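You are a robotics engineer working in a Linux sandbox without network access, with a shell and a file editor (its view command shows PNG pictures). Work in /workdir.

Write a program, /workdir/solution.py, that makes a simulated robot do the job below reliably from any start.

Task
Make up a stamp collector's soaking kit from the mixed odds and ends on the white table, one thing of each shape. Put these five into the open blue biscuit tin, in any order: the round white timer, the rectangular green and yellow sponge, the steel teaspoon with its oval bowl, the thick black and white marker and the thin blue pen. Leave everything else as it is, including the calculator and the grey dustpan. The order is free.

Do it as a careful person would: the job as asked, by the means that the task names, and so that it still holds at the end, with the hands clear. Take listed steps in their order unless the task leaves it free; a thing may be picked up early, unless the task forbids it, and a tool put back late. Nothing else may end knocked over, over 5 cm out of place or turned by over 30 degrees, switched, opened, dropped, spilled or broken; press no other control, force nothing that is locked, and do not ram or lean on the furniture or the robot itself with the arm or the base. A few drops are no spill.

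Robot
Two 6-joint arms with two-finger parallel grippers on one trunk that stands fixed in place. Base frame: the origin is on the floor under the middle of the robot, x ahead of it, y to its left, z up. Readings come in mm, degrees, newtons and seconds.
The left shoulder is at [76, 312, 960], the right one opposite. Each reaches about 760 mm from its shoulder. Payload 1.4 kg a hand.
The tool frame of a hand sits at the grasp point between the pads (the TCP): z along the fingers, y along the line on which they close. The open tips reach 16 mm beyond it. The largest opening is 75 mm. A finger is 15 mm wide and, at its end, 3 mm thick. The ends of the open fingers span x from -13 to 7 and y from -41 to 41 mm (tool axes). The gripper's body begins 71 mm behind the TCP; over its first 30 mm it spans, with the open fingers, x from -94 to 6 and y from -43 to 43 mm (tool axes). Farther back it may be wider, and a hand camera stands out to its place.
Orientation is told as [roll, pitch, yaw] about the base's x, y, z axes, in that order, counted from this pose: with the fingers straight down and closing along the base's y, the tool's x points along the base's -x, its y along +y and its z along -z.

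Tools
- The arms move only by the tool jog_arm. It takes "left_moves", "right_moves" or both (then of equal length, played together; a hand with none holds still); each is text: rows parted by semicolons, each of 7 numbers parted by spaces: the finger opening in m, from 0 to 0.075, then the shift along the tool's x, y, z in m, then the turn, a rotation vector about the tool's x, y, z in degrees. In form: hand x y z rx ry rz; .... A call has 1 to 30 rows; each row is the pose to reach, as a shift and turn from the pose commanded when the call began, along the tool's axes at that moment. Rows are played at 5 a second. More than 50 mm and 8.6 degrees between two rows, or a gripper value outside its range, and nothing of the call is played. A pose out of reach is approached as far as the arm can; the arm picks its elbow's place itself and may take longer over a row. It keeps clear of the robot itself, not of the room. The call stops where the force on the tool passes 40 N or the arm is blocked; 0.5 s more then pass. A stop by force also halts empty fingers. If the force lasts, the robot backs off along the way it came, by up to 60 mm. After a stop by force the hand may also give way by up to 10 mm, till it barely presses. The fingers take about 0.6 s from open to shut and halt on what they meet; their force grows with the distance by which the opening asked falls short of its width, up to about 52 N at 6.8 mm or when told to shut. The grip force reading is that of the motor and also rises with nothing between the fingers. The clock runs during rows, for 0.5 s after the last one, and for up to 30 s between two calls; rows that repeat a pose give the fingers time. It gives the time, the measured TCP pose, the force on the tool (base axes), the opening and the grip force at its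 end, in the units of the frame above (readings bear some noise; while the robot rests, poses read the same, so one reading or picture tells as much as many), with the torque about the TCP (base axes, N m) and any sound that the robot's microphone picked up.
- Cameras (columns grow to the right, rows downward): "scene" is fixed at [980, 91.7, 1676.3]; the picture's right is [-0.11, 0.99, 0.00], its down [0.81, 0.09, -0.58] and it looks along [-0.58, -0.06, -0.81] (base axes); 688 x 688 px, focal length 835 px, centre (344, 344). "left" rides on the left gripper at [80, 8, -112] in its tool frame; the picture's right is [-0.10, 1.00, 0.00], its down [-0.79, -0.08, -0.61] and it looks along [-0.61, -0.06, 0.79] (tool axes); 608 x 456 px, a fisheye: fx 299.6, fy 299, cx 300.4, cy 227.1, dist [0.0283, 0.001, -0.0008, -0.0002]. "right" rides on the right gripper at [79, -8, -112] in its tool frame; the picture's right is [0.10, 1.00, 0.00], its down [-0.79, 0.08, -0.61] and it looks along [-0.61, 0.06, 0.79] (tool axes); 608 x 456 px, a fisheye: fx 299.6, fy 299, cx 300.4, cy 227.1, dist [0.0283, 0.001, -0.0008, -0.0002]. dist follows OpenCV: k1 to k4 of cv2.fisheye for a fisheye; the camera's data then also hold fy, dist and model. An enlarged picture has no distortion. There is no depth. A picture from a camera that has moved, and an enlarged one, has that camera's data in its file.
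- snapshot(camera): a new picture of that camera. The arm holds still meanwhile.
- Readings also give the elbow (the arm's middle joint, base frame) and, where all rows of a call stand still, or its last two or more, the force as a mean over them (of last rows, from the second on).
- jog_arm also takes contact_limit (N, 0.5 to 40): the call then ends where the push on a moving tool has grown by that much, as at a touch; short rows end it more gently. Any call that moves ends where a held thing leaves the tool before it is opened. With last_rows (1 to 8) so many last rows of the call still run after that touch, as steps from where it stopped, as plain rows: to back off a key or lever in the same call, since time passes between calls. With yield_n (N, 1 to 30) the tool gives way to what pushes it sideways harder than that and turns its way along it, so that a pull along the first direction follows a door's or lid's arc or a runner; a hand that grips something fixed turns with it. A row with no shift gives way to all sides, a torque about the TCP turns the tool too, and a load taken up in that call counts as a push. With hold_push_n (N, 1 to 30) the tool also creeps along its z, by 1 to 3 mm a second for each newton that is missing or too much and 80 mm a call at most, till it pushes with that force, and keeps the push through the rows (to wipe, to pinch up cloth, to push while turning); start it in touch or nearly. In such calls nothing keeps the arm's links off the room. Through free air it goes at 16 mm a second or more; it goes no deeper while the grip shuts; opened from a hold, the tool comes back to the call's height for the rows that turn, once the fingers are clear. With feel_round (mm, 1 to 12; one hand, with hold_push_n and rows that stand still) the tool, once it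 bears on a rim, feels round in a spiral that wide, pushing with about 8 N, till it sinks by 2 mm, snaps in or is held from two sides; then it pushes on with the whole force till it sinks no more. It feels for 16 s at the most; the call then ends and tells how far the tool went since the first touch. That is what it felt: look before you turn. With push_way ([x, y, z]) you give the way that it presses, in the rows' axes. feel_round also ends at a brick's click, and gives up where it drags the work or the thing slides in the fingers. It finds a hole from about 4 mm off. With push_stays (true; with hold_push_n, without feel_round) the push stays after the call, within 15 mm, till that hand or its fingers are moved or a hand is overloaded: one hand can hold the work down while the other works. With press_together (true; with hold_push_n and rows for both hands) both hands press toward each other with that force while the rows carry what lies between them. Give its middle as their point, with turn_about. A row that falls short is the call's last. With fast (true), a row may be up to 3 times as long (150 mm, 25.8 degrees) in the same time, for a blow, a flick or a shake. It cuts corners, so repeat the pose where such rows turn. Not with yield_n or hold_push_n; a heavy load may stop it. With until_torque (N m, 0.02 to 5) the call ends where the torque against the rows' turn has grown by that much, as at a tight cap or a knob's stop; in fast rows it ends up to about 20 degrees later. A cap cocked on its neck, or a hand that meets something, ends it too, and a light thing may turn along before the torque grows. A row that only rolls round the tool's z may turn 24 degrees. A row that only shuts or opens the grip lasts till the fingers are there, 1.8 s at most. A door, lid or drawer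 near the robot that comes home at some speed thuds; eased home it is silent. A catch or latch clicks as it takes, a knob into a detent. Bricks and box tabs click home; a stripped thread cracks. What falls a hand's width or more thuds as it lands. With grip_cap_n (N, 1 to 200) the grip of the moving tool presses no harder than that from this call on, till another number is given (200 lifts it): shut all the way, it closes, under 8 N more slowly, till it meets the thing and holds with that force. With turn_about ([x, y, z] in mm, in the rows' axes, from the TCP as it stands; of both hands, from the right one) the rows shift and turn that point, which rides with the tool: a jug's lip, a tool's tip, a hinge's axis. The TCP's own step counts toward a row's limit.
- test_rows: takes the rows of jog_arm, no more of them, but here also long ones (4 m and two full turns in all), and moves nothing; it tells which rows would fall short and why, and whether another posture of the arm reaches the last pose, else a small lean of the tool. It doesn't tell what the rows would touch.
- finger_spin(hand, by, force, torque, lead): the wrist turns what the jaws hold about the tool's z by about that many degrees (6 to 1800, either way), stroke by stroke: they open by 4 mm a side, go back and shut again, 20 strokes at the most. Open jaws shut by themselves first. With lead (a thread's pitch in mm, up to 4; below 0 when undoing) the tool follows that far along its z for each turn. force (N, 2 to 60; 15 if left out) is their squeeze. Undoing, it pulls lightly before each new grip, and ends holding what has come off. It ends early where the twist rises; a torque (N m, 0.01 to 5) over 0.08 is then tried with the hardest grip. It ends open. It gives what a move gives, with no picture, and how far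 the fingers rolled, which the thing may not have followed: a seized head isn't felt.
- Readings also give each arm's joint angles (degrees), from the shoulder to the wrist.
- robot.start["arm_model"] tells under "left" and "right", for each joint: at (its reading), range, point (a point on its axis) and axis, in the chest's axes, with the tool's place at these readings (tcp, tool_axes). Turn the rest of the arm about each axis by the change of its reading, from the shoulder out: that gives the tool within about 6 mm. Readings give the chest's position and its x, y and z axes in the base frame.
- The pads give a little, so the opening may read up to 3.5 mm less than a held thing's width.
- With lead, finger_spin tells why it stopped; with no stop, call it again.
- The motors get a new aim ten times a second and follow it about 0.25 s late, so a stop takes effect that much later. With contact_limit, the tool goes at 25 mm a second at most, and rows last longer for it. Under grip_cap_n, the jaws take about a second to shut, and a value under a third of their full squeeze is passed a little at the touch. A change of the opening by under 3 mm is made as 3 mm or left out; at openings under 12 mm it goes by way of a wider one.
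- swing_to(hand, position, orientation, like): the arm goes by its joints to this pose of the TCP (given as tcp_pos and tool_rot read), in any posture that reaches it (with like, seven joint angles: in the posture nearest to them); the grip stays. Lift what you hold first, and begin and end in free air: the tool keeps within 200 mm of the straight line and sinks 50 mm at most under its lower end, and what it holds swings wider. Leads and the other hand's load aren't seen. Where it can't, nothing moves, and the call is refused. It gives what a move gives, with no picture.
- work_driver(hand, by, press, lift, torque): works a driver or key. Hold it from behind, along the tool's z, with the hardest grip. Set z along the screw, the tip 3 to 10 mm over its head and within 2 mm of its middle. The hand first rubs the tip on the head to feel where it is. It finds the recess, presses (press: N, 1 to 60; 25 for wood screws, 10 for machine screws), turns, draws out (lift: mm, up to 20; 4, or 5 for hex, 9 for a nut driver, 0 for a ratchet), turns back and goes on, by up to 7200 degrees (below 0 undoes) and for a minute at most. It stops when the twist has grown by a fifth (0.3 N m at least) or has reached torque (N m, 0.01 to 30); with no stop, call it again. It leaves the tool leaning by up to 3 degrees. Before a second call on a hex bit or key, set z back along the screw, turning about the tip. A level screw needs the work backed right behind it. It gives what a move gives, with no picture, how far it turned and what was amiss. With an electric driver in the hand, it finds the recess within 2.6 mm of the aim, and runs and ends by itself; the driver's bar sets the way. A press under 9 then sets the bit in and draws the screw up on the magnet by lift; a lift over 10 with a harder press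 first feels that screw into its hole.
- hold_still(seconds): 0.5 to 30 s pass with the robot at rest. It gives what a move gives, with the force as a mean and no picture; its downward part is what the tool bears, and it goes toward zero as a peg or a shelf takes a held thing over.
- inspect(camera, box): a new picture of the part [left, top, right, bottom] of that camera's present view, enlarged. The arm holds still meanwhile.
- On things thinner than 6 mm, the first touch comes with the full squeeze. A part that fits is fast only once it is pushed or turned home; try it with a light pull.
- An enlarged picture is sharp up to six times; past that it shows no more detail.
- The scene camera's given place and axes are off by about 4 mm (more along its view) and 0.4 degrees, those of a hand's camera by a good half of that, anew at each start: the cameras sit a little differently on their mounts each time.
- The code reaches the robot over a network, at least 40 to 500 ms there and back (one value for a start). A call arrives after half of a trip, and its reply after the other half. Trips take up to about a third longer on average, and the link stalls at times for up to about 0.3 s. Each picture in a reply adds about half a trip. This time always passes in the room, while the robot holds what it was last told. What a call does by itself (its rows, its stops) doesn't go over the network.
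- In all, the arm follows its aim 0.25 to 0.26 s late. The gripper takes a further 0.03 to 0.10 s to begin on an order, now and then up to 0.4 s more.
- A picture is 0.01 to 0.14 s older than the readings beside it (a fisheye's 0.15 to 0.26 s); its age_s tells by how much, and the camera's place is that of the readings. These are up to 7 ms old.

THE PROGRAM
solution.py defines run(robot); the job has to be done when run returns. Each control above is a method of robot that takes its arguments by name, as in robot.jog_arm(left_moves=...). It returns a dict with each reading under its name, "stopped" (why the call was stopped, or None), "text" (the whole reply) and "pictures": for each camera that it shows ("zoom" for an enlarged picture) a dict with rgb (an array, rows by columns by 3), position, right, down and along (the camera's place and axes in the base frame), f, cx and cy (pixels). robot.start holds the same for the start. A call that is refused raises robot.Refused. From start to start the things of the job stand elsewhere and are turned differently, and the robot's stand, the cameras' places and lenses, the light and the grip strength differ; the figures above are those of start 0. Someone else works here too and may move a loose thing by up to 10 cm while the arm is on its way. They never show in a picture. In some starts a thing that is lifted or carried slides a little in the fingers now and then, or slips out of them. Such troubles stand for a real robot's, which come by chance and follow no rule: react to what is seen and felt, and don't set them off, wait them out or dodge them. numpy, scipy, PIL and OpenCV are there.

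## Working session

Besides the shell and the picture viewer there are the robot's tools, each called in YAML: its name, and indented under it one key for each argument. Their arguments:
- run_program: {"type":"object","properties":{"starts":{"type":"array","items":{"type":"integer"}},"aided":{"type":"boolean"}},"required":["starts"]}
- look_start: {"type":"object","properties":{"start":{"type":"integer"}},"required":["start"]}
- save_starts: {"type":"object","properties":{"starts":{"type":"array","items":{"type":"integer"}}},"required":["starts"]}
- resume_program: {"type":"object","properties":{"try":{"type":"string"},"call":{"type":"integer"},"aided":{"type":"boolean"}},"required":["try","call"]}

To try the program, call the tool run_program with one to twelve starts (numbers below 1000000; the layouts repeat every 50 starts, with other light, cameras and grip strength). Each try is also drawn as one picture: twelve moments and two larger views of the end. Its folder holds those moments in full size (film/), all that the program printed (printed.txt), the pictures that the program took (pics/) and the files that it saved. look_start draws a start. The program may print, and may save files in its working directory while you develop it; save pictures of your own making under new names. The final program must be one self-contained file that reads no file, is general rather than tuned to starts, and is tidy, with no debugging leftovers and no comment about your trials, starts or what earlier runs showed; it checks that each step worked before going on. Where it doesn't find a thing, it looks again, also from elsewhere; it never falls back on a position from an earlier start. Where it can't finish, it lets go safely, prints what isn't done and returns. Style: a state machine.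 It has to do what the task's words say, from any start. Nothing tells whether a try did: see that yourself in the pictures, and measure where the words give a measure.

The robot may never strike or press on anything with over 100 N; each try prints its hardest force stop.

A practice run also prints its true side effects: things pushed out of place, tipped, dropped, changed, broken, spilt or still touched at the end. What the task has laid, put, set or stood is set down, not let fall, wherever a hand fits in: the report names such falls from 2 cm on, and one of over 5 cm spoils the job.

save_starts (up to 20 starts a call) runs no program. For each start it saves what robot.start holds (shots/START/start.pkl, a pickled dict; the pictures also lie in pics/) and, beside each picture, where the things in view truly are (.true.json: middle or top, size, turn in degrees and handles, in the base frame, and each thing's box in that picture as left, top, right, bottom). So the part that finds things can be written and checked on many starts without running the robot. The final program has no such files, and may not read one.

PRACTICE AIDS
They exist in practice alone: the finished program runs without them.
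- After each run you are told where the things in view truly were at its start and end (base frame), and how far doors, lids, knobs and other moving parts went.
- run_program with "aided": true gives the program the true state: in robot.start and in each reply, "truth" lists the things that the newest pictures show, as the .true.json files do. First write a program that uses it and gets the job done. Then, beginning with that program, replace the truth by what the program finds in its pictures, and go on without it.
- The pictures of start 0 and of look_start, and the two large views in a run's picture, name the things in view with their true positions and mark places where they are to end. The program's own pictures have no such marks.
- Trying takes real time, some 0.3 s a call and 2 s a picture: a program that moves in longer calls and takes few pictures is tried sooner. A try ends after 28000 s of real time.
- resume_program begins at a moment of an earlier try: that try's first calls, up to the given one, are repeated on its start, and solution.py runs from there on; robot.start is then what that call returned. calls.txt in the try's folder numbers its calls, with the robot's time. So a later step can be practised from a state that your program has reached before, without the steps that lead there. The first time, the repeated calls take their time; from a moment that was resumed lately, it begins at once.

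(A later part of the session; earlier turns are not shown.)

```bash
cd /workdir && cat src/g_arm.py
```

```text
# ---------------------------------------------------------------- moving an arm

PARKED = {"left": np.array([40.0, 300, 230, 10, 0, 0]), "right": np.array([-40.0, 300, 230, 10, 0, 0])}
ROWS_PER_CALL = 24
UNSEEN_CLUTTER = 25.0
STICKING = 26.0  # the most that joint friction swallows of a move
HELD_SPREAD = np.array([2.0, 8, 2, 6, 1, 6])


class Trouble(Exception):
    """A step didn't work."""


class Arm:
    """One arm with its gripper and camera. Moves are counted from where it is read to be, so its lag cancels."""

    def __init__(self, robot, side, world):
        self.robot, self.side, self.world = robot, side, world
        self.opening = FULL_OPENING
        self.load, self.held = None, None  # the thing in the hand, and its pose in tool axes
        self.parked = side == "left"
        self.note(robot.start)
        view = View(robot.start["pictures"][side])
        self.told_mount = inverse(self.reading) @ view.camera
        self.mount = shifted(self.told_mount, -finger_offset(view.seen_from(self.told_mount), self.gap))

    def note(self, reply):
        self.reading = pose(turn("xyz", reply[f"{self.side}_tool_rot"]) @ FINGERS_DOWN, reply[f"{self.side}_tcp_pos"])
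        self.gap = reply[f"{self.side}_finger_gap"]

    @property
    def tool(self):
        return self.world.corrected(self.side, self.reading)

    def points(self):
        """Points on the hand and on what it holds, in tool axes."""
        hand = hand_points(max(self.gap, self.opening))
        return np.vstack([hand, apply(self.held, underside(self.load))]) if self.load else hand

    # -- seeing

    def shot(self, box=None, white=None, picture=None):
        """A picture in tool axes, with the hand masked out. The pose of the held thing is measured in it."""
        view = View(picture or take_picture(self.robot, self.side, box), white)
        self.reading = view.camera @ inverse(self.told_mount)
        view = view.seen_from(self.mount)
        for part in hand_bodies(self.gap):
            view.block(part)
        if self.load:
            self.find_load(view)
            view.block(body(self.load, self.held))
        return Shot(self.side, view, self.reading, self.mount, self.shot)

    def look(self, on_table=(), in_tin=(), picture=None):
        return self.world.observe(self.shot(picture=picture), on_table, in_tin)

    def find_load(self, view):
        """Measures how the held thing lies in the fingers, trying wider slides and tilts if it isn't as it was."""
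        for slides, tilts in (((0, -10, 10), (0,)), (range(-48, 49, 16), (0, -15, 15))):
            guesses = [nudged(self.held, np.r_[0, tilt, 0, slide * self.held[:3, 0]]) for slide in slides for tilt in tilts]
            best = max((fit(view, self.load, guess, HELD_SPREAD) for guess in guesses), key=lambda s: s.merit)
            if best.beats(self.load.sure):
                self.held = best.pose
                return

    # -- moving

    def play(self, path, **options):
        """Plays a chain of readings that begins with the present one."""
        self.parked = False
        for first in range(0, len(path) - 1, ROWS_PER_CALL):
            steps = inverse(path[first]) @ path[first + 1:first + 1 + ROWS_PER_CALL]
            rows = np.c_[np.full(len(steps), self.opening / 1000), steps[:, :3, 3] / 1000,
                         Rotation.from_matrix(steps[:, :3, :3]).as_rotvec(degrees=True)]
            text = ";".join(" ".join(f"{value:.5f}" for value in row) for row in rows)
            reply = self.robot.jog_arm(**{f"{self.side}_moves": text}, **options)
            self.note(reply)
            if reply["stopped"]:
                raise Trouble(f"the {self.side} arm was stopped: {reply['stopped']}")

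    def follow(self, postures, step):
        """Goes through postures in rows of about a step's length, drawing in those that are out of reach."""
        for _ in range(3):
            postures[:, 1] -= np.clip(3 - slack(self.side, tool_in(self.side, postures)), 0, 15) * (postures[:, 1] > 350)
        postures = np.vstack([posture(self.side, self.reading), postures])
        tools = tool_in(self.side, postures)
        turns = np.degrees(Rotation.from_matrix((inverse(tools[:-1]) @ tools[1:])[:, :3, :3]).magnitude())
        turns = np.maximum(turns, abs(np.diff(postures[:, [0, 3, 4, 5]], axis=0)).max(1))
        lengths = np.linalg.norm(np.diff(tools[:, :3, 3], axis=0), axis=1)
        run = np.r_[0, np.cumsum(np.maximum(lengths / step, turns / 6.5) + 1e-6)]
        rows = np.linspace(0, run[-1], int(run[-1]) + 2)
        self.play(tool_in(self.side, np.stack([np.interp(rows, run, column) for column in postures.T], 1)))
        self.world.loosen(self.side, ERROR_PER_ROW * np.sqrt(run[-1] * step / 30))

    def posture_for(self, tool):
        return posture(self.side, self.world.as_read(self.side, tool))

    def glide(self, tool, step=20.0):
        self.follow(self.posture_for(tool)[None], step)

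    def rise(self, height):
        """Straight up until the TCP is at a height."""
        goal = shifted(self.tool, (height - self.tool[2, 3]) * UP)
        for _ in range(4):
            if self.tool[2, 3] < height - 6:
                self.glide(goal)

    def travel(self, goal):
        """Goes to a pose, over all that lies between."""
        relief = Relief(self.world, (self.tool[:3, 3] + goal[:3, 3]) / 2, reach=600.0, cell=3.0)
        postures = np.linspace(posture(self.side, self.reading), self.posture_for(goal), 25)
        points = apply(self.world.corrected(self.side, tool_in(self.side, postures)), self.points())
        ground = TABLE + UNSEEN_CLUTTER * (np.linalg.norm(goal[:2, 3] - self.tool[:2, 3]) > 70)
        lifts = np.maximum(np.maximum(relief.heights(points, 18), ground) + 22 - points[..., 2], 0).max(-1)
        lifts = np.max([np.pad(lifts, 2)[i:i + len(lifts)] for i in range(5)], axis=0)
        self.rise(self.tool[2, 3] + lifts[0])
        postures[:, 2] += lifts
        postures[0] = posture(self.side, self.reading)
        self.follow(postures[1:], 28.0 if self.load else 38.0)
        for _ in range(3):
            miss = twist_between(self.tool, goal)
            if np.linalg.norm(miss[3:]) > 9 or np.linalg.norm(miss[:3]) > 3:
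                self.glide(goal)

    def hover_over(self, tool, clearance):
        """The pose above another from which the hand can come straight down to it."""
        relief = Relief(self.world, tool[:3, 3], reach=300.0, cell=2.0)
        points = apply(tool, self.points())
        lift = (np.maximum(relief.heights(points, 22), TABLE) - points[..., 2]).max()
        return shifted(tool, (max(lift, 0.0) + clearance) * UP)

    def lower(self, goal, overrun):
        """Comes down to a pose in steps, and by overrun beyond it, until it touches. Gives its height above the pose."""
        moving, missing = False, 0.0
        if np.linalg.norm(self.tool[:2, 3] - goal[:2, 3]) > 5:
            self.glide(shifted(goal, (self.tool[2, 3] - goal[2, 3]) * UP))
        for _ in range(24):
            before = self.tool[2, 3] - goal[2, 3]
            if before < 1.0 - overrun:
                break
            step = min(max(before / 2.5, 4.0), 16.0, max(before + overrun, 2.0))
            self.glide(shifted(goal, (before - step) * UP), 10.0)
            gained = before - (self.tool[2, 3] - goal[2, 3])
            missing = missing + step - gained if gained < 0.5 * step else 0.0
            moving = moving or not missing
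            if missing > (np.clip(before, 5.0, STICKING) if moving else STICKING):
                break
        return self.tool[2, 3] - goal[2, 3]

    def holds(self, thing):
        least, most = HANDLING[thing].gaps
        return least < self.gap < most

    def set_fingers(self, opening, **options):
        self.opening = opening
        self.play(np.array([self.reading] * 3), **options)

    def let_go(self):
        """Opens the fingers no wider than is needed."""
        opening = HANDLING[self.load].release if self.load else min(max(self.gap + 10, self.opening), FULL_OPENING)
        self.load = None
        self.set_fingers(opening)

    def withdraw(self, height):
        self.rise(height)
        self.set_fingers(FULL_OPENING)

    def park(self):
        if not self.parked:
            self.travel(self.world.corrected(self.side, tool_in(self.side, PARKED[self.side])))
            self.parked = True
```

```bash
cd /workdir && cat src/h_job.py debug.py build.sh brief.sh
```

```text
# ---------------------------------------------------------------- the job

FAILURES_PER_THING, FAILURES_IN_ALL, INSPECTIONS = 8, 30, 3
# Where a hand looks from in a search: its side, then the wrist's bearing and distance from the shoulder.
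LOOKOUTS = (("right", 28, 290), ("right", 20, 450), ("right", -15, 360), ("left", -20, 420), ("left", -42, 300),
            ("right", 48, 380), ("left", 0, 330))


class State(Enum):
    SURVEY = auto()
    CHOOSE = auto()
    SEARCH = auto()
    APPROACH = auto()
    GRIP = auto()
    CARRY = auto()
    SET_DOWN = auto()
    RECOVER = auto()
    INSPECT = auto()
    GIVE_UP = auto()
    REPORT = auto()
    DONE = auto()


class Goal(Enum):
    """Where a held thing is to be laid."""
    TIN = auto()
    RELAY = auto()
    BACK = auto()


class Job:
    """The state machine. Each state is the method of its name, which gives the next state."""

    def __init__(self, robot):
        self.robot, self.world = robot, World()
        self.scene = SceneCamera(robot, self.world)
        self.arms = {side: Arm(robot, side, self.world) for side in SHOULDERS}
        self.arm, self.thing = self.arms["right"], KIT[0]
        self.chosen_grip = self.place = None
        self.goals = []       # the goals left to try for the thing in hand, the next one first
        self.handled = set()  # the things that have been gripped, and so might have fallen into the tin
        self.failures, self.relays, self.inspections = Counter(), Counter(), 0

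    def run(self):
        state = State.SURVEY
        while state is not State.DONE:
            try:
                state = getattr(self, state.name.lower())()
            except (Trouble, self.robot.Refused) as trouble:
                print(f"{state.name.lower()}, {self.thing.name}: {trouble}")
                self.failures[self.thing] += 1
                if state is State.GIVE_UP:
                    state = State.REPORT
                else:
                    state = State.RECOVER if self.failures.total() < FAILURES_IN_ALL else State.GIVE_UP

    # -- helpers

    def unknown(self):
        return [shape for shape in SHAPES if shape not in self.world.at]

    def take_arm(self, side):
        for other in self.arms.values():
            if other.side != side:
                other.park()
        self.arm = self.arms[side]

    def park_arms(self):
        for arm in self.arms.values():
            arm.park()

    def go_to_lookout(self, side, azimuth, distance):
        self.take_arm(side)
        self.arm.travel(tool_in(side, np.array([azimuth, distance, 130.0, 28, 0, 0])))

    def check_load(self):
        if not self.arm.holds(self.thing):
            raise Trouble(f"the fingers stand at {self.arm.gap:.0f} mm, so they don't hold it")

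    def place_for_load(self):
        goal, arm = self.goals[0], self.arm
        if goal is Goal.BACK:
            return Place(0.0, self.chosen_grip.tool, self.chosen_grip.tool @ arm.held, 0.0)
        return plan_place(self.world, arm.side, self.thing, arm.held, goal is Goal.TIN)

    # -- states

    def survey(self):
        """Finds the things in the pictures of the start."""
        pictures = self.robot.start["pictures"]
        self.scene.look([shape for shape in SHAPES if shape is not SPOON], picture=pictures["scene"])
        for side in ("right", "left"):
            self.arms[side].look(self.unknown(), picture=pictures[side])
        return State.CHOOSE

    def choose(self):
        """Picks the next thing, the hand, the grip, and whether it goes to the tin or to a relay place first."""
        pending = [thing for thing in KIT if not self.world.packed(thing) and self.failures[thing] < FAILURES_PER_THING]
        if not pending:
            return State.INSPECT
        self.thing = thing = min(pending, key=lambda thing: self.failures[thing] // 4)
        if thing not in self.world.at or TIN not in self.world.at:
            return State.SEARCH
        move = plan_move(self.world, thing, tuple(self.arms), self.relays[thing] <= self.failures[thing])
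        if move is None:
            del self.world.at[thing]
            raise Trouble("no way to grip it and to lay it down")
        self.chosen_grip, to_tin = move
        self.goals = [Goal.TIN, Goal.TIN] * to_tin + [Goal.RELAY, Goal.RELAY, Goal.BACK]
        self.take_arm(self.chosen_grip.side)
        return State.APPROACH

    def search(self):
        """Looks for the thing and the tin with the fixed camera, then with the hands from one place after another."""
        def found_by(camera):
            camera.look(self.unknown(), self.handled.intersection(self.unknown()))
            return self.thing in self.world.at and TIN in self.world.at

        self.park_arms()
        if found_by(self.scene):
            return State.CHOOSE
        for lookout in LOOKOUTS:
            self.go_to_lookout(*lookout)
            if found_by(self.arm):
                return State.CHOOSE
        self.failures[self.thing] += 2
        raise Trouble("not found")

    def approach(self):
        """Hovers over the thing until the hand's own picture puts it right under the grip."""
        arm, thing = self.arm, self.thing
        for _ in range(4):
            arm.travel(arm.hover_over(self.chosen_grip.tool, 26.0))
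            if thing not in arm.look([thing]):
                del self.world.at[thing]
                raise Trouble("not where it was")
            before = self.chosen_grip
            alike = [grip for grip in grips(self.world, arm.side, thing) if np.allclose(grip.held, before.held)]
            if not alike:
                return State.CHOOSE
            self.chosen_grip = min(alike, key=lambda grip: grip.cost + separation(grip.tool, before.tool)[1] / 8)
            if self.chosen_grip.cost > before.cost + 4:
                return State.CHOOSE
            aside, turned = separation(arm.tool, self.chosen_grip.tool)
            if aside < 22 and turned < 8:
                return State.GRIP
        raise Trouble("the hand doesn't settle over it")

    def grip(self):
        """Comes down around the thing, shuts the fingers and lifts it."""
        arm, thing, handling = self.arm, self.thing, HANDLING[self.thing]
        height = arm.tool[2, 3]
        arm.opening = handling.opening
        left_over = arm.lower(self.chosen_grip.tool, 0.0 if handling.tips else 4.0)
        if left_over > 9:
            raise Trouble(f"the hand stopped {left_over:.0f} mm short")
        aimed_at = self.world.at[thing]
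        if thing in arm.look([thing]) and separation(aimed_at, self.world.at[thing])[0] > 14:
            raise Trouble("it has moved")
        self.handled.add(thing)
        del self.world.at[thing]
        arm.set_fingers(0.0, grip_cap_n=handling.force)
        self.check_load()
        arm.load, arm.held = thing, self.chosen_grip.held
        arm.rise(height)
        self.check_load()
        arm.look()
        return State.CARRY

    def carry(self):
        """Hovers over the place until the hand's own picture puts it right under the thing."""
        arm, checked = self.arm, False
        for _ in range(5):
            self.place = self.place_for_load()
            if not np.isfinite(self.place.cost):
                raise Trouble("no place for it")
            aside, turned = separation(arm.tool, self.place.tool)
            if checked and aside < 25 and turned < 15:
                return State.SET_DOWN
            arm.travel(arm.hover_over(self.place.tool, 24.0))
            self.check_load()
            needed = {TIN} if self.goals[0] is Goal.TIN else set()
            checked = needed <= arm.look(needed)
            if not checked:
                self.scene.look(needed)
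        raise Trouble("the hand doesn't settle over its place")

    def set_down(self):
        """Lowers the thing until it rests, lets go and looks where it lies."""
        arm, thing, place = self.arm, self.thing, self.place
        height = arm.tool[2, 3]
        left_over = arm.lower(place.tool, 7.0 if place.fall < 3 else 0.0)
        self.check_load()
        last_try = self.goals.count(self.goals[0]) == 1
        if left_over > (HIGHEST_FALL - place.fall if last_try else 16):
            raise Trouble(f"it met something {left_over:.0f} mm above its place")
        at = arm.tool @ arm.held
        arm.let_go()
        self.world.put(thing, flat_pose(*at[:2, 3], place.at[2, 3], yaw_of(at)), JUST_LAID)
        arm.withdraw(height)
        if self.goals[0] is Goal.TIN:
            arm.look(in_tin=self.world.contents())
        else:
            self.relays[thing] += 1
            arm.look([thing])
        return State.CHOOSE

    def recover(self):
        """Goes on to the next goal with a thing that is still held; else draws back and looks for it."""
        arm, thing = self.arm, self.thing
        arm.set_fingers(arm.opening)
        if arm.load and arm.holds(thing):
            self.goals.pop(0)
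            return State.CARRY if self.goals else State.GIVE_UP
        arm.let_go()
        arm.withdraw(TABLE + 140)
        if thing not in self.world.at or not self.world.packed(thing):
            arm.look([thing], self.handled & {thing})
        return State.CHOOSE

    def inspect(self):
        """Takes the hands away and makes sure that nothing of the kit lies outside the tin."""
        packed = self.world.contents()
        self.go_to_lookout(*LOOKOUTS[0])
        self.arm.look(KIT)
        self.park_arms()
        self.scene.look((TIN, *KIT), self.handled.intersection(self.unknown()))
        self.inspections += 1
        strayed = not set(packed) <= set(self.world.contents())
        return State.CHOOSE if strayed and self.inspections < INSPECTIONS else State.REPORT

    def give_up(self):
        """Lowers what is still held onto whatever is below it, and takes the hands away."""
        arm = self.arm
        if arm.load:
            lowest = apply(arm.tool, arm.points())[:, 2].min()
            arm.lower(shifted(arm.tool, (TABLE - lowest) * UP), 7.0)
        arm.let_go()
        arm.withdraw(TABLE + 140)
        self.park_arms()
        return State.REPORT

    def report(self):
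        missing = [thing.name for thing in KIT if not self.world.packed(thing)]
        print("Not in the tin: " + ", ".join(missing) if missing else "All five things are in the tin.")
        return State.DONE


def run(robot):
    Job(robot).run()


# ================= development wrapper (not part of the final program)
import time as _time, traceback as _tb, pickle as _pk
np.set_printoptions(suppress=True, linewidth=200, precision=1)
_out = None; _job = None; _truth = {}; _n = [0]; _shots = []
def _log(*a): print(*a, file=_out, flush=True)
_NAMES={'biscuit tin':TIN,'kitchen timer':TIMER,'sponge':SPONGE,'marker pen':MARKER,'pen':PEN,'teaspoon':SPOON}
class _Robot:
    def __init__(s, r): s.r = r; s.start = r.start; s.Refused = r.Refused
    def __getattr__(s, name):
        def call(**kw):
            rep = getattr(s.r, name)(**kw); _n[0] += 1
            for t in rep.get('truth') or []:
                if t['name'] in _NAMES and 'centre' in t: _truth[_NAMES[t['name']]] = t
            s.last = rep
            if rep.get('stopped'): _log('   STOP', rep['stopped'], '|', rep['text'][:400].replace('\n',' '))
            elif 'sound' in rep.get('text','') or 'heard' in rep.get('text',''): _log('   SOUND', [l for l in rep['text'].split('\n') if 'sound' in l or 'heard' in l])
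            return rep
        return call
def _wrap(cls, name, after=None, before=None):
    f = getattr(cls, name)
    def g(self, *a, **k):
        m = before(self, *a, **k) if before else None
        r = f(self, *a, **k)
        if after: after(self, r, m, *a, **k)
        return r
    setattr(cls, name, g)
for _s in State:
    if _s is not State.DONE:
        _wrap(Job, _s.name.lower(), before=lambda j, _s=_s: _log(f'[{_n[0]}] {_s.name} {j.thing.name if j.thing else ""}'))
def _desc(side, tool): return 'xyz %s post %s slack %.0f' % (tool[:3,3].round(), posture(side, tool)[3:].round(), _job.world.slack(side, tool))
_wrap(Job, 'choose', after=lambda j, r, m: _log('   grip', j.thing.name, j.chosen_grip.side, 'cost %.1f' % j.chosen_grip.cost, j.goals[0].name, _desc(j.arm.side, j.chosen_grip.tool), 'bank %.0f' % np.degrees(np.arcsin(j.chosen_grip.tool[2,1]))) if r is State.APPROACH else None)
def _after_carry(j, r, m):
    if r is State.SET_DOWN:
        c=j.world.at[TIN][:3,3]; q=apply(inverse(flat_pose(*c[:2],754,bearing('right',c))),j.place.at[None,:3,3])[0]
        _log('   place cost %.1f fall %.0f' % (j.place.cost, j.place.fall), q.round() if j.goals[0] is Goal.TIN else j.goals[0].name, _desc(j.arm.side, j.place.tool))
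_wrap(Job, 'carry', after=_after_carry)
_steps = []
def _after_lower(a, r, m, goal, over):
    d = twist_between(goal, a.tool)
    _log('   lower', ' '.join(_steps), '-> left %.1f' % r, 'lat(tool)', goal[:3,:3].T @ np.r_[d[3:5],0], 'rot', goal[:3,:3].T @ d[:3], 'F', a.robot.last.get(a.side+'_force'))
_wrap(Arm, 'lower', after=_after_lower, before=lambda a, *r: _steps.clear())
_wrap(Arm, 'glide', before=lambda a, tool, *r: a.tool[2,3], after=lambda a, r, m, tool, *x: _steps.append('%.0f/%.0f' % (m - a.tool[2,3], m - tool[2,3])))
_wrap(Arm, 'set_fingers', after=lambda a, r, m, o, **k: _log('   fingers', o, '->', a.gap, 'force', a.robot.last.get(a.side+'_finger_force'), 'moved', twist_between(m, a.tool)[3:]), before=lambda a, *r, **k: a.tool)
_fits = []
_fit0 = fit
def fit(view, shape, guess, spread):
    s = _fit0(view, shape, guess, spread); _fits.append((shape, s.match, s.shown)); return s
def _after_load(a, r, m, view):
    _log('   held', twist_between(m, a.held), 'match %.2f shown %.2f' % max((f[1:] for f in _fits), key=lambda f: f[0]*min(f[1],.7)), 'n', len(_fits), 'gap', a.gap)
_wrap(Arm, 'find_load', before=lambda a, v: (_fits.clear(), a.held.copy())[1], after=_after_load)
def _before_obs(w, shot, wanted=(), inside=()):
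    _fits.clear()
    arm = _job.arms.get(shot.camera) if _job else None
    _shots.append(dict(camera=shot.camera, picture=shot.view.picture, told=shot.told, mount=shot.mount, open=shot.view.open > .5, wanted=[s.name for s in wanted], inside=[s.name for s in inside],
        at={k.name: v.copy() for k, v in w.at.items()}, error={k: v.copy() for k, v in w.error.items()}, cov=w.covariance.copy(), bare=w.bare.copy(),
        load=arm.load.name if arm and arm.load else None, held=arm.held if arm else None, gap=arm.gap if arm else None, truth={k.name: v for k, v in _truth.items()}))
def _after_obs(w, seen, m, shot, wanted=(), inside=()):
    best = {}
    for s, mt, sh in _fits: best[s] = max(best.get(s, (0, 0)), (mt, sh), key=lambda f: f[0]*min(f[1],.7))
    _log('   look#%d' % (len(_shots)-1), shot.camera, ' '.join(('+' if s in seen else '-') + s.name[:4] + '%.2f/%.1f' % b for s, b in best.items()), 'err', w.error[shot.camera])
    v = w.view_of(shot); im = v.picture['rgb'].copy(); im[v.open < .5] //= 2
    arm = _job.arms.get(shot.camera)
    todo = [(s, at, (0,255,0) if s in seen else (255,0,0)) for s, at in w.at.items()] + ([(arm.load, arm.tool @ arm.held, (255,255,0))] if arm and arm.load else [])
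    for s, at, col in todo:
        for o in outlines(s, at, v.eye, 3.0):
            for x, y in np.clip(v.project(o.points), -9, 2000): cv2.circle(im, (int(round(x)), int(round(y))), 0, col, -1)
    cv2.putText(im, str(len(_shots)-1), (4, 20), 0, .7, (255,255,0), 2)
    cv2.imwrite('look%03d.jpg' % (len(_shots)-1), im[..., ::-1], [1, 92])
_wrap(World, 'relocate', before=lambda w, shot, shape, g: _log('   reloc', shape.name, g.pose[:3,3].round(), 'was', w.at[shape][:3,3].round() if shape in w.at else None, '%.2f/%.1f' % (g.match, g.shown), 'zoom' if 'model' not in shot.view.picture and shot.view.picture['f'] != _job.robot.start['pictures']['scene']['f'] else ''))
_wrap(World, 'observe', before=_before_obs, after=_after_obs)
_print = print
def run(robot):
    global _out, _job, print
    _out = open('out.txt', 'w'); _truth.clear(); _shots.clear(); _n[0] = 0; t0 = _time.process_time()
    def print(*a, **k):
        _print(*a, **k)
        if 'file' not in k: _print('!!', *a, file=_out, flush=True)
    _job = None
    try:
        _job = Job(_Robot(robot)); _job.run()
    except Exception:
        print(_tb.format_exc()[-1200:])
    _log('cpu %.0f s, calls %d' % (_time.process_time() - t0, _n[0]))
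    _pk.dump(_shots, open('shots.pkl', 'wb'))
#!/bin/bash
cd /workdir; cat src/[a-z]_*.py > solution.py
[ "$1" = final ] || cat debug.py >> solution.py
python3 -c "import ast;ast.parse(open('solution.py').read())"
#!/bin/bash
# brief.sh run [from-pattern] : compact log
grep -v "fingers [1-9]" /workdir/runs/$1/out.txt | sed 's/ err \[.*//; s/ lat(tool).*F / F /; s/  */ /g' | cut -c1-170
```

```bash
cd /workdir && ls runs && ls runs/010_start9 && ./brief.sh 010_start9 | cut -c1-150 | sed -n 20,110p
```

```text
003_start4
004_start0
004_start10
004_start4
005_start20
005_start29
006_start4
007_start0
008_start51
008_start52
008_start53
008_start55
008_start56
008_start57
008_start58
008_start59
008_start61
008_start62
008_start63
008_start64
009_start1
009_start2
009_start3
009_start6
010_start11
010_start18
010_start20
010_start5
010_start7
010_start9
calls.txt
film
film.png
look000.jpg
look001.jpg
look002.jpg
look003.jpg
look004.jpg
look005.jpg
look006.jpg
look007.jpg
look008.jpg
look009.jpg
look010.jpg
look011.jpg
look012.jpg
look013.jpg
look014.jpg
look015.jpg
look016.jpg
look017.jpg
look018.jpg
look019.jpg
look020.jpg
look021.jpg
look022.jpg
look023.jpg
look024.jpg
look025.jpg
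look026.jpg
look027.jpg
look028.jpg
look029.jpg
look030.jpg
look031.jpg
look032.jpg
look033.jpg
look034.jpg
look035.jpg
look036.jpg
look037.jpg
look038.jpg
look039.jpg
look040.jpg
look041.jpg
look042.jpg
look043.jpg
look044.jpg
look045.jpg
look046.jpg
look047.jpg
look048.jpg
look049.jpg
look050.jpg
look051.jpg
look052.jpg
look053.jpg
look054.jpg
look055.jpg
look056.jpg
look057.jpg
look058.jpg
look059.jpg
out.txt
pics
printed.txt
shots.pkl
solution.py
 fingers 0.0 -> 5.4 force 29.3 moved [ 5.6 0.9 -0.5]
 held [ 0.2 -2.2 0.5 -5.1 -0.2 9.5] match 0.66 shown 0.43 n 3 gap 5.0
 look#5 right +bisc0.55/0.3 +spon0.60/0.8 +time0.84/0.7 -mark0.33/0.5 +dust0.63/0.7
[19] CARRY teaspoon
 held [0. 0. 0. 0. 0. 0.] match 0.42 shown 0.43 n 24 gap 5.4
 look#6 right +bisc0.73/0.6 +spon0.75/0.4 +mark0.78/0.9 +dust0.67/0.6
 place cost 2.2 fall 2 [ 2. -38. 0.] xyz [ 665. -143. 776.] post [ 38. -10. 8.] slack 28
[22] SET_DOWN teaspoon
 lower 30/16 16/16 16/16 6/16 14/16 11/12 3/7 7/6 4/4 5/4 1/4 1/4 -> left -3.0 F [1.1, 0.4, 1.1]
 look#7 right +bisc0.74/0.6 +spon0.73/0.4 +mark0.72/0.8 +dust0.65/0.6 -teas0.43/0.7
[41] CHOOSE teaspoon
 grip pen right cost 0.9 TIN xyz [ 523. -357. 766.] post [ 19. -36. -60.] slack 130 bank -0
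[41] APPROACH pen
 look#8 right +pen0.87/1.0
[45] GRIP pen
 lower 2/0 9/12 10/9 5/5 3/4 2/4 0/4 0/4 -> left 1.4 F [-7.5, -0.4, 7.2]
 look#9 right -pen0.49/1.0
 fingers 0.0 -> 9.0 force 37.6 moved [-3.2 -2.4 -0.4]
 held [-0.3 2.6 -0.2 4.1 -0.2 -4.5] match 0.80 shown 0.56 n 3 gap 9.0
 look#10 right 
[60] CARRY pen
 held [-0. 0.5 0. -2.1 0. 2.3] match 0.67 shown 0.56 n 3 gap 9.0
 look#11 right +bisc0.96/0.5 +spon0.71/0.4 +mark0.62/0.7 +dust0.56/0.6 -teas0.27/0.5
 place cost 1.6 fall 4 [ 2. -14. 0.] xyz [ 670. -119. 773.] post [43. 1. 1.] slack 34
[64] SET_DOWN pen
 lower 15/0 13/16 12/16 8/16 22/16 8/13 10/10 11/6 2/4 -2/2 1/3 -> left 2.2 F [6.1, 2.5, 2.5]
 look#12 right +bisc1.00/0.5 +spon0.71/0.6 +time0.79/0.3 +mark0.73/0.8 +pen0.99/0.5 +dust0.59/0.6 -teas0.27/0.4
[80] CHOOSE pen
 grip sponge left cost 3.3 RELAY xyz [589. 147. 781.] post [ 15. -32. -77.] slack 17 bank 8
[81] APPROACH sponge
 look#13 left +bisc0.62/0.7 +spon0.94/0.8 +time1.00/0.3 +mark0.83/0.5 +dust0.85/0.6
[83] GRIP sponge
 lower 4/0 13/16 21/16 10/15 5/11 7/9 2/6 9/5 1/4 0/4 -> left 3.3 F [-11.6, 1.8, 5.8]
 look#14 left -bisc0.31/0.4 -spon0.00/0.0 -time0.62/0.7 +dust0.68/0.3
 fingers 0.0 -> 26.6 force 7.9 moved [ 3.2 -3.1 1.7]
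 held [0. 0. 0. 0. 0. 0.] match 0.06 shown 0.63 n 24 gap 26.3
 look#15 left -bisc0.57/0.5 -time0.93/0.4 -mark0.01/0.7 -dust0.91/0.3
[98] CARRY sponge
 held [0. 0. 0. 0. 0. 0.] match 0.06 shown 0.61 n 24 gap 26.3
 look#16 left -bisc0.52/0.4 +time0.93/1.0 +mark0.58/0.6 +dust0.84/0.4
 place cost 0.4 fall 0 RELAY xyz [434. -46. 773.] post [18. 29. 55.] slack 61
[102] SET_DOWN sponge
 lower 1/0 4/4 1/4 5/4 2/3 0/2 -> left -6.1 F [-4.1, 4.7, 3.0]
 look#17 left -bisc0.71/0.2 -spon0.25/0.9 +time0.89/0.7 +dust0.81/0.5
[114] CHOOSE sponge
 grip sponge right cost 0.7 TIN xyz [459. -41. 773.] post [ 37. -15. -19.] slack 178 bank 0
[116] APPROACH sponge
 look#18 right +bisc0.79/0.7 -spon0.25/0.8 +time0.94/1.0 -mark0.51/0.4 +dust0.72/0.7
!! approach, sponge: not where it was
[118] RECOVER sponge
 look#19 right +bisc0.95/0.9 +time0.90/1.0 +mark0.59/0.9 +dust0.75/0.8 -spon0.26/0.7
[124] CHOOSE sponge
[124] SEARCH sponge
 look#20 scene +bisc0.87/1.0 +time0.98/1.0 -mark0.88/1.0 +pen0.93/0.8 -dust0.63/1.0 +teas0.86/0.8 -spon0.30/0.9
 look#21 right +bisc0.95/0.8 +mark0.64/0.8 +dust0.77/0.8 -spon0.30/0.5
 look#22 right +bisc0.88/0.9 +time0.95/1.0 +mark0.64/1.0 +pen0.92/0.6 +dust0.62/0.5 -teas0.26/0.4 -spon0.27/1.0
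 look#23 right +bisc0.89/0.9
 look#24 left +bisc0.83/0.8 +time0.88/1.0 +mark0.89/0.6 +dust0.98/0.7 -spon0.44/1.0
 look#25 left +bisc0.78/0.6 +time0.97/1.0 +mark0.80/0.7 +dust0.88/1.0 -spon0.29/1.0
 look#26 right +bisc0.96/0.8 +time0.97/1.0 +mark0.68/0.3 +dust0.89/0.5 -spon0.30/0.9
 look#27 left +bisc0.94/1.0 +time1.00/0.9 +mark0.92/0.4 +dust0.75/0.8 -spon0.31/0.9
!! search, sponge: not found
[146] RECOVER sponge
 look#28 left +bisc0.93/1.0 +time1.00/0.9 +mark0.88/0.5 +dust0.75/0.8 -spon0.29/0.9
[150] CHOOSE sponge
 grip marker left cost 6.0 RELAY xyz [670. 151. 774.] post [ 32. -16. -78.] slack 11 bank 28
[150] APPROACH marker
 look#29 left +bisc0.66/0.6 +time1.00/0.8 +mark0.82/0.8 +dust0.81/0.6
[154] GRIP marker
 lower 10/0 2/16 23/16 17/13 3/6 6/5 2/4 1/4 3/4 -1/4 -> left 2.8 F [1.4, -0.6, 2.6]
 look#30 left +time0.92/0.6 +mark0.70/1.0 +dust0.71/0.3
 fingers 0.0 -> 16.6 force 27.2 moved [ 1.8 -0.8 -2.3]
 held [-1. 1.8 -1.5 5.8 -0.4 3.1] match 0.93 shown 0.77 n 3 gap 16.6
 look#31 left +time0.96/0.9 +dust0.86/0.6
[169] CARRY marker
 held [-0.2 -0.5 -0.2 -0.6 0.2 1.9] match 0.80 shown 0.78 n 3 gap 16.6
 look#32 left +time0.84/0.6 +dust0.55/0.7
 place cost 0.5 fall 0 RELAY xyz [490. 2. 774.] post [20. 13. 32.] slack 29
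[174] SET_DOWN marker
 lower 3/0 16/8 2/4 -0/4 -> left 2.4 F [5.4, -4.6, 3.1]
 look#33 left +bisc0.88/0.4 +time0.96/1.0 +mark0.96/0.9 +dust0.81/0.5
[183] CHOOSE marker
 grip marker right cost 0.7 TIN xyz [470. -8. 766.] post [ 33. -25. -33.] slack 132 bank 0
[185] APPROACH marker
 look#34 right +bisc0.79/0.6 +time0.96/1.0 +mark0.74/1.0 +dust0.95/0.6
[188] GRIP marker
 lower 4/0 2/11 5/10 11/8 9/4 1/4 0/4 -> left -0.6 F [-7.7, -5.3, 11.9]
 look#35 right -bisc0.32/0.6 +time0.97/1.0 +mark0.48/1.0 +dust0.90/0.5
 fingers 0.0 -> 15.8 force 28.2 moved [7.3 5.7 0.6]
 held [0. 0. 0. 0. 0. 0.] match 0.58 shown 0.61 n 24 gap 15.8
 look#36 right +bisc0.65/0.6 +time0.96/1.0 +dust0.67/0.7
```

```bash
cd /workdir && cat replay.py lib.py test_plan.py mont.py
```

```text
from lib import *
BY={s.name:s for s in SHAPES}
def restore(run,i):
    s=pickle.load(open(f'runs/{run}/shots.pkl','rb'))[i] if isinstance(run,str) else run[i]
    w=World();w.at={BY[k]:v.copy() for k,v in s['at'].items()};w.error={k:v.copy() for k,v in s['error'].items()};w.covariance=s['cov'].copy();w.bare=s['bare'].copy()
    v=View(s['picture'])
    if s['camera']!='scene': v=v.seen_from(s['mount']);v.open=s['open'].astype('f4')
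    return w,Shot(s['camera'],v,s['told'],s['mount'],None),s
import glob,pickle,json,time,sys
for f in sorted(glob.glob('/workdir/src/[a-z]_*.py')): exec(compile(open(f).read(),f,'exec'))
np.set_printoptions(suppress=True,linewidth=200,precision=1)
NAMES={'biscuit tin':TIN,'kitchen timer':TIMER,'sponge':SPONGE,'marker pen':MARKER,'pen':PEN,'teaspoon':SPOON,'dustpan':PAN,'funnel':FUNNEL}
def truth_poses(things):
    T={}
    for t in things:
        s=NAMES.get(t['name'])
        if s is None: continue
        c=t.get('centre',t.get('top'))
        if s is SPONGE:
            k=np.array(t['corners']); e=k[1]-k[0]
            if np.linalg.norm(e)<75: e=k[2]-k[1]
            T[s]=flat_pose(c[0],c[1],t['top_z']-32,np.degrees(np.arctan2(e[1],e[0])))
        elif s is PAN:
            y=t['yaw']+180; T[s]=flat_pose(c[0]-18*np.cos(np.radians(y)),c[1]-18*np.sin(np.radians(y)),750,y)
        elif s in (TIN,FUNNEL): T[s]=flat_pose(c[0],c[1],750,0)
        else: T[s]=flat_pose(c[0],c[1],{MARKER:c[2]-10,TIMER:c[2]-17}.get(s,t['foot_top_z'][0]),t['yaw'])@pose(np.eye(3),[0,1.2 if s in(MARKER,PEN) else 0,0])
    return T
def start_truth(s):
    th=[]
    for c in ['left','right','scene']: th+=json.load(open(f'/workdir/shots/{s}/pics/000_{c}.true.json'))['things']
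    T=truth_poses(th)
    if PAN not in T: T[PAN]=flat_pose(T[MARKER][0,3]-1.2,T[MARKER][1,3],750,0)
    return T
def draw(im,view,shape,at,col=(255,0,0),k=1):
    for part,p,n in outlines(shape,at,view.eye,3.0):
        for u,v in view.project(p): cv2.circle(im,(int(round((u+.5)*k-.5)),int(round((v+.5)*k-.5))),0,col,-1)

def read_pose(reply, side):
    return pose(turn("xyz", reply[f"{side}_tool_rot"]) @ FINGERS_DOWN, reply[f"{side}_tcp_pos"])
def hand_shot0(st,h,pic=None,off=None):
    v=View(pic or st['pictures'][h]);rd=read_pose(st,h);m=inverse(rd)@v.camera;g=st[h+'_finger_gap']
    if off is None: off=finger_offset(v.seen_from(m),g)
    m=shifted(m,-off);v=v.seen_from(m)
    for b in hand_bodies(g): v.block(b)
    return Shot(h,v,rd,m,None)
def scene_shot(p):
    v=View(p);return Shot('scene',v,v.camera,np.eye(4),None)
from lib import *
import os
def world0(s):
    f=f'/tmp/w{s}.pkl'
    if not os.path.exists(f):
        st=pickle.load(open(f'shots/{s}/start.pkl','rb'));w=World()
        for sh in (scene_shot(st['pictures']['scene']),hand_shot0(st,'right'),hand_shot0(st,'left')): w.observe(sh,[x for x in SHAPES[:-1] if x not in w.at])
        pickle.dump(({k.name:v for k,v in w.at.items()},w.error,w.bare),open(f,'wb'))
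    at,err,bare=pickle.load(open(f,'rb'));w=World();w.at={x:at[x.name] for x in SHAPES if x.name in at};w.error=err;w.bare=bare
    T=start_truth(s);w.at[SPOON]=T[SPOON]
    for x in (PEN,SPOON):
        m=np.zeros(bare.shape,'u1');cv2.fillConvexPoly(m,cv2.convexHull(((body(x,w.at[x])[:,1::-1]-WORK_AREA[0][::-1])/4).astype('i')),1)
        w.bare|=(cv2.dilate(m,np.ones((9,9)))>0)&(cv2.morphologyEx(bare.astype('u1'),cv2.MORPH_CLOSE,np.ones((15,15)))>0)
    return w
if __name__=='__main__':
  exec(os.environ.get('X',''))
  for s in map(int,sys.argv[1:]):
    w=world0(s);t0=time.time();c=w.at[TIN][:3,3];tin=flat_pose(*c[:2],754,bearing('right',c))
    o=f'{s:2d} r{np.hypot(c[0]-60,c[1]+300):.0f}'
    im=np.dstack([cv2.resize(w.bare.astype('u1')*90,None,fx=2,fy=2)]*3)
    def dr(x,col):
        for part in x.parts: cv2.polylines(im,[cv2.convexHull(((apply(w.at[x],part.points)[:,1::-1]-WORK_AREA[0][::-1])/2).astype('i'))],True,col)
    for x in w.at: dr(x,(160,160,160))
    for x,col in zip(KIT,[(255,80,0),(255,255,255),(0,255,0),(0,0,255),(0,255,255)]):
        o+=' | '+x.name[:3]
        for k in range(2):
            m=plan_move(w,x,('left','right'),k==0)
            if m is None: o+=' FAIL';break
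            g,tt=m;p=plan_place(w,g.side,x,g.held,tt);ps=posture(g.side,g.tool)
            pitch=np.degrees(np.arcsin(abs(g.held[0,2])));bank=np.degrees(np.arcsin(g.tool[2,1]))
            o+=f' {g.side[0].upper()}{g.cost:.0f}'+f'>{p.cost:.0f}'*tt
            w.at[x]=p.at;dr(x,col)
            if tt: q=apply(inverse(tin),w.at[x][None,:3,3])[0];o+=' f%.0f(%.0f,%.0f,%.0f)b%.0f'%(p.fall,*q,np.degrees(np.arcsin(p.tool[2,1])));break
    print(o,'%.0fs'%(time.time()-t0),flush=True);cv2.putText(im,str(s),(2,12),0,.4,(0,255,0));cv2.imwrite(f'/tmp/plan{s:02d}.png',im[:,40:-40])
import sys
from PIL import Image
def mont(files,out,cols=2,size=None):
    ims=[Image.open(f).convert('RGB') if isinstance(f,str) else Image.fromarray(f) for f in files]
    if size: ims=[i.resize((size,int(size*i.height/i.width))) for i in ims]
    w=max(i.width for i in ims);h=max(i.height for i in ims)
    rows=(len(ims)+cols-1)//cols
    M=Image.new('RGB',(w*cols,h*rows))
    for k,i in enumerate(ims): M.paste(i,(w*(k%cols),h*(k//cols)))
    M.save(out)
if __name__=='__main__':
    mont(sys.argv[3:],'/workdir/pics/m.png',int(sys.argv[1]),int(sys.argv[2]) or None)
```

```bash
cd /workdir && python3 mont.py 3 500 runs/010_start9/look0{13,14,15,16,17,19}.jpg
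```

```text
(no output)
```

View /workdir/pics/m.png

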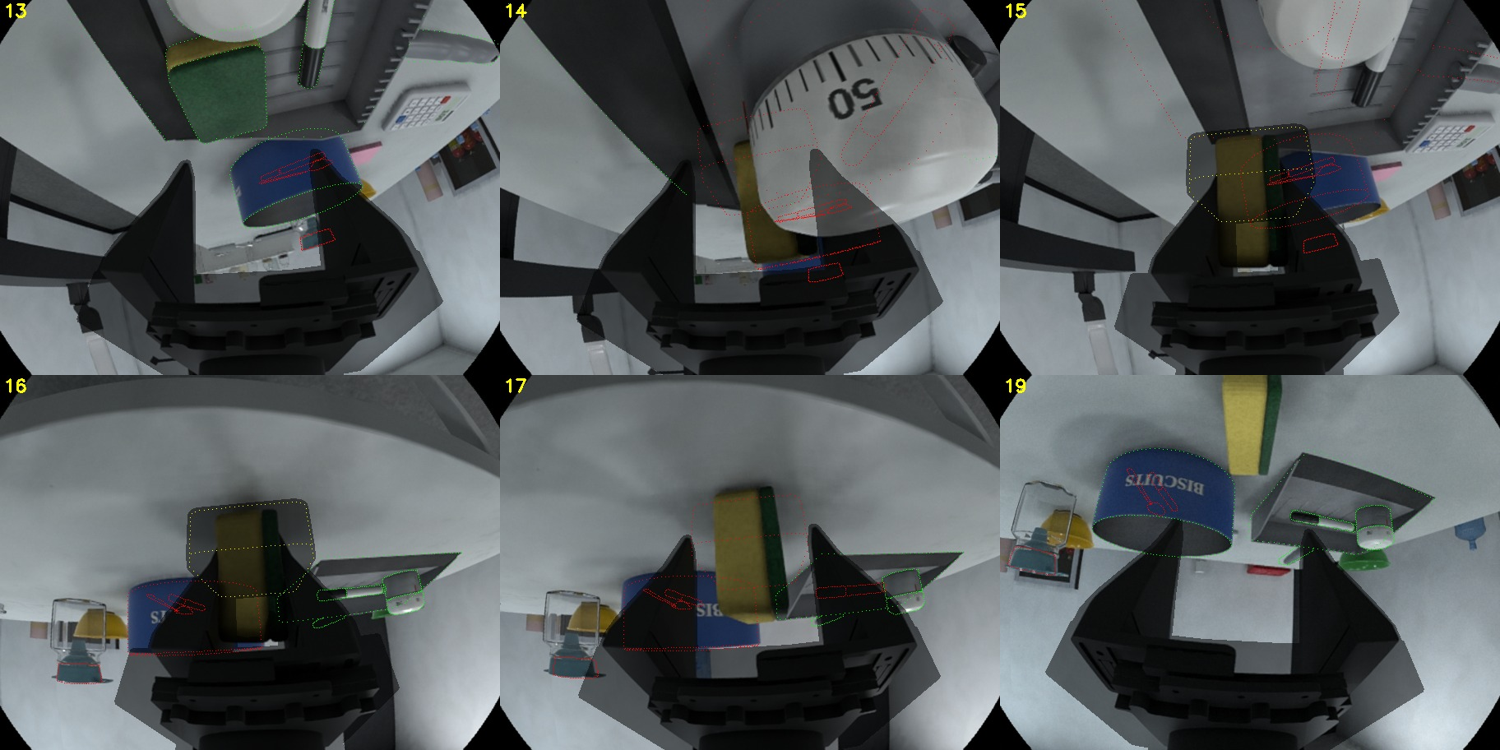

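```bash
cd /workdir && sed -n '/\[81\] APPROACH/,/\[98\] CARRY/p' runs/010_start9/out.txt | cut -c1-260; for s in 7 11; do echo == $s; grep -n "sponge\|timer" runs/010_start$s/out.txt | grep "SET_DOWN\|CARRY" ; tail -n 42 runs/010_start$s/out.txt | grep -v "fingers [1-9]" | sed 's/ err \[.*//' | cut -c1-220 | tail -n 22; done
```

```text
[81] APPROACH sponge
   look#13 left +bisc0.62/0.7 +spon0.94/0.8 +time1.00/0.3 +mark0.83/0.5 +dust0.85/0.6 err [-1.9 -6.   1.   4.9 -6.2 15.1]
[83] GRIP sponge
   lower 4/0 13/16 21/16 10/15 5/11 7/9 2/6 9/5 1/4 0/4 -> left 3.3 lat(tool) [ 0.5 -4.5 -1.1] rot [ 1.1 -0.3 -1.2] F [-11.6, 1.8, 5.8]
   look#14 left -bisc0.31/0.4 -spon0.00/0.0 -time0.62/0.7 +dust0.68/0.3 err [-1.6 -5.9  1.3  4.7 -6.3 15.4]
   fingers 0.0 -> 26.6 force 7.9 moved [ 3.2 -3.1  1.7]
   held [0. 0. 0. 0. 0. 0.] match 0.06 shown 0.63 n 24 gap 26.3
   look#15 left -bisc0.57/0.5 -time0.93/0.4 -mark0.01/0.7 -dust0.91/0.3 err [-1.6 -5.9  1.3  4.7 -6.3 15.4]
[98] CARRY sponge
== 7
61:[92] CARRY sponge
65:[97] SET_DOWN sponge
80:[124] CARRY sponge
84:[128] SET_DOWN sponge
137:[235] CARRY timer
141:[238] SET_DOWN timer
156:[269] CARRY timer
160:[272] SET_DOWN timer
[253] APPROACH timer
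   look#38 right +bisc0.90/0.8 +time0.92/1.0 +dust0.72/0.8
[256] GRIP timer
   lower 16/16 14/16 16/16 14/14 9/8 4/5 5/4 4/3 -> left -1.2 lat(tool) [ 1.5 -0.3 -1.3] rot [ 0.   0.3 -0.1] F [-2.0, -1.6, 1.7]
   look#39 right +bisc0.83/0.6 +time0.71/0.8
   fingers 0.0 -> 61.3 force 26.9 moved [-0.3  1.6  0.2]
   held [ -0.4  17.6   0.4  22.3  -0.8 -15.7] match 0.71 shown 0.63 n 24 gap 61.3
   look#40 right +bisc0.93/0.8 +dust1.00/0.3
[269] CARRY timer
   held [-0.1 -1.7  0.2 -5.1 -0.1  4.1] match 0.72 shown 0.61 n 3 gap 61.3
   look#41 right +bisc0.97/0.3 +spon0.71/0.4 -mark0.16/0.4 +dust0.34/0.6 -teas0.32/0.3
   place cost 1.7 fall 4 [ 6. 30. 32.] xyz [ 659. -117.  817.] post [56. -5. -2.] slack 65
[272] SET_DOWN timer
   lower 13/16 11/16 12/12 9/8 4/4 2/4 6/4 -> left -1.4 lat(tool) [ 0.  -0.4 -0. ] rot [ 0.  -0.1 -0.1] F [-0.7, 0.7, 0.1]
   look#42 right +bisc0.88/0.4 -time0.48/0.8 -mark0.15/0.7 -dust0.34/0.4 -teas0.13/0.4 -spon0.56/0.4 -pen0.28/0.3
[284] CHOOSE timer
[284] INSPECT timer
   look#43 right +bisc0.93/0.8 -time0.41/1.0 +dust0.81/0.9 -spon0.34/0.6 -mark0.22/1.0 -pen0.26/0.7 -teas0.49/1.0
   look#44 scene +bisc0.84/1.0 -spon0.14/0.2 -time0.37/1.0 -mark0.26/1.0 +dust0.81/1.0 -teas0.39/1.0 -pen0.24/0.6
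[289] REPORT timer
!! All five things are in the tin.
cpu 40 s, calls 289
== 11
64:[94] CARRY sponge
68:[98] SET_DOWN sponge
121:[208] CARRY timer
125:[212] SET_DOWN timer
[194] GRIP timer
   lower -2/0 9/16 22/16 14/16 11/13 14/9 3/4 3/4 2/2 -> left 0.4 lat(tool) [ 0.2  0.1 -0.2] rot [-0.1  0.2 -0. ] F [-5.1, -6.0, 1.4]
   look#30 right +time0.62/0.9 +dust0.62/0.4
   fingers 0.0 -> 61.3 force 23.9 moved [ 0.8 -0.1 -1.8]
   held [0. 0. 0. 0. 0. 0.] match 0.67 shown 0.68 n 24 gap 61.0
   look#31 right +dust0.66/0.4
[208] CARRY timer
   held [0. 0. 0. 0. 0. 0.] match 0.43 shown 0.78 n 24 gap 61.0
   look#32 right +bisc0.77/0.5 -spon0.14/0.8 -mark0.31/0.6 -pen0.01/0.6 +dust0.67/0.7 -teas0.28/0.7
   place cost 1.5 fall 0 [14. 26. 30.] xyz [ 537. -224.  806.] post [46. -3. -3.] slack 177
[212] SET_DOWN timer
   lower 2/0 7/16 7/15 6/13 8/10 4/7 3/5 2/4 1/4 2/4 1/4 -> left 4.2 lat(tool) [-1.4  0.2  1.4] rot [-0.  -0.9  0. ] F [-0.1, -0.8, 7.1]
   reloc timer [ 532. -237.  760.] was [ 545. -223.  784.] 0.96/0.3 
   look#33 right +bisc0.76/0.5 +time0.96/0.3 -mark0.27/0.6 -pen0.48/0.2 +dust0.62/0.7 -teas0.26/0.6 -spon0.34/0.5
[229] CHOOSE timer
[229] INSPECT timer
   look#34 right +bisc0.83/1.0 +time0.82/0.8 +dust0.87/0.9 -teas0.52/1.0 -mark0.34/1.0 -pen0.26/1.0
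   reloc biscuit tin [ 529. -246.  749.] was [ 532. -251.  750.] 0.74/1.0 
   look#35 scene +bisc0.74/1.0 +spon0.54/0.5 +time0.75/1.0 +mark0.84/0.9 -pen0.11/1.0 +dust0.91/1.0 -teas0.55/1.0
[235] REPORT timer
!! All five things are in the tin.
cpu 35 s, calls 235
```

```bash
cd /workdir && python3 mont.py 3 560 runs/010_start7/look0{41,42,43}.jpg runs/010_start11/look0{32,33,34}.jpg
```

```text
(no output)
```

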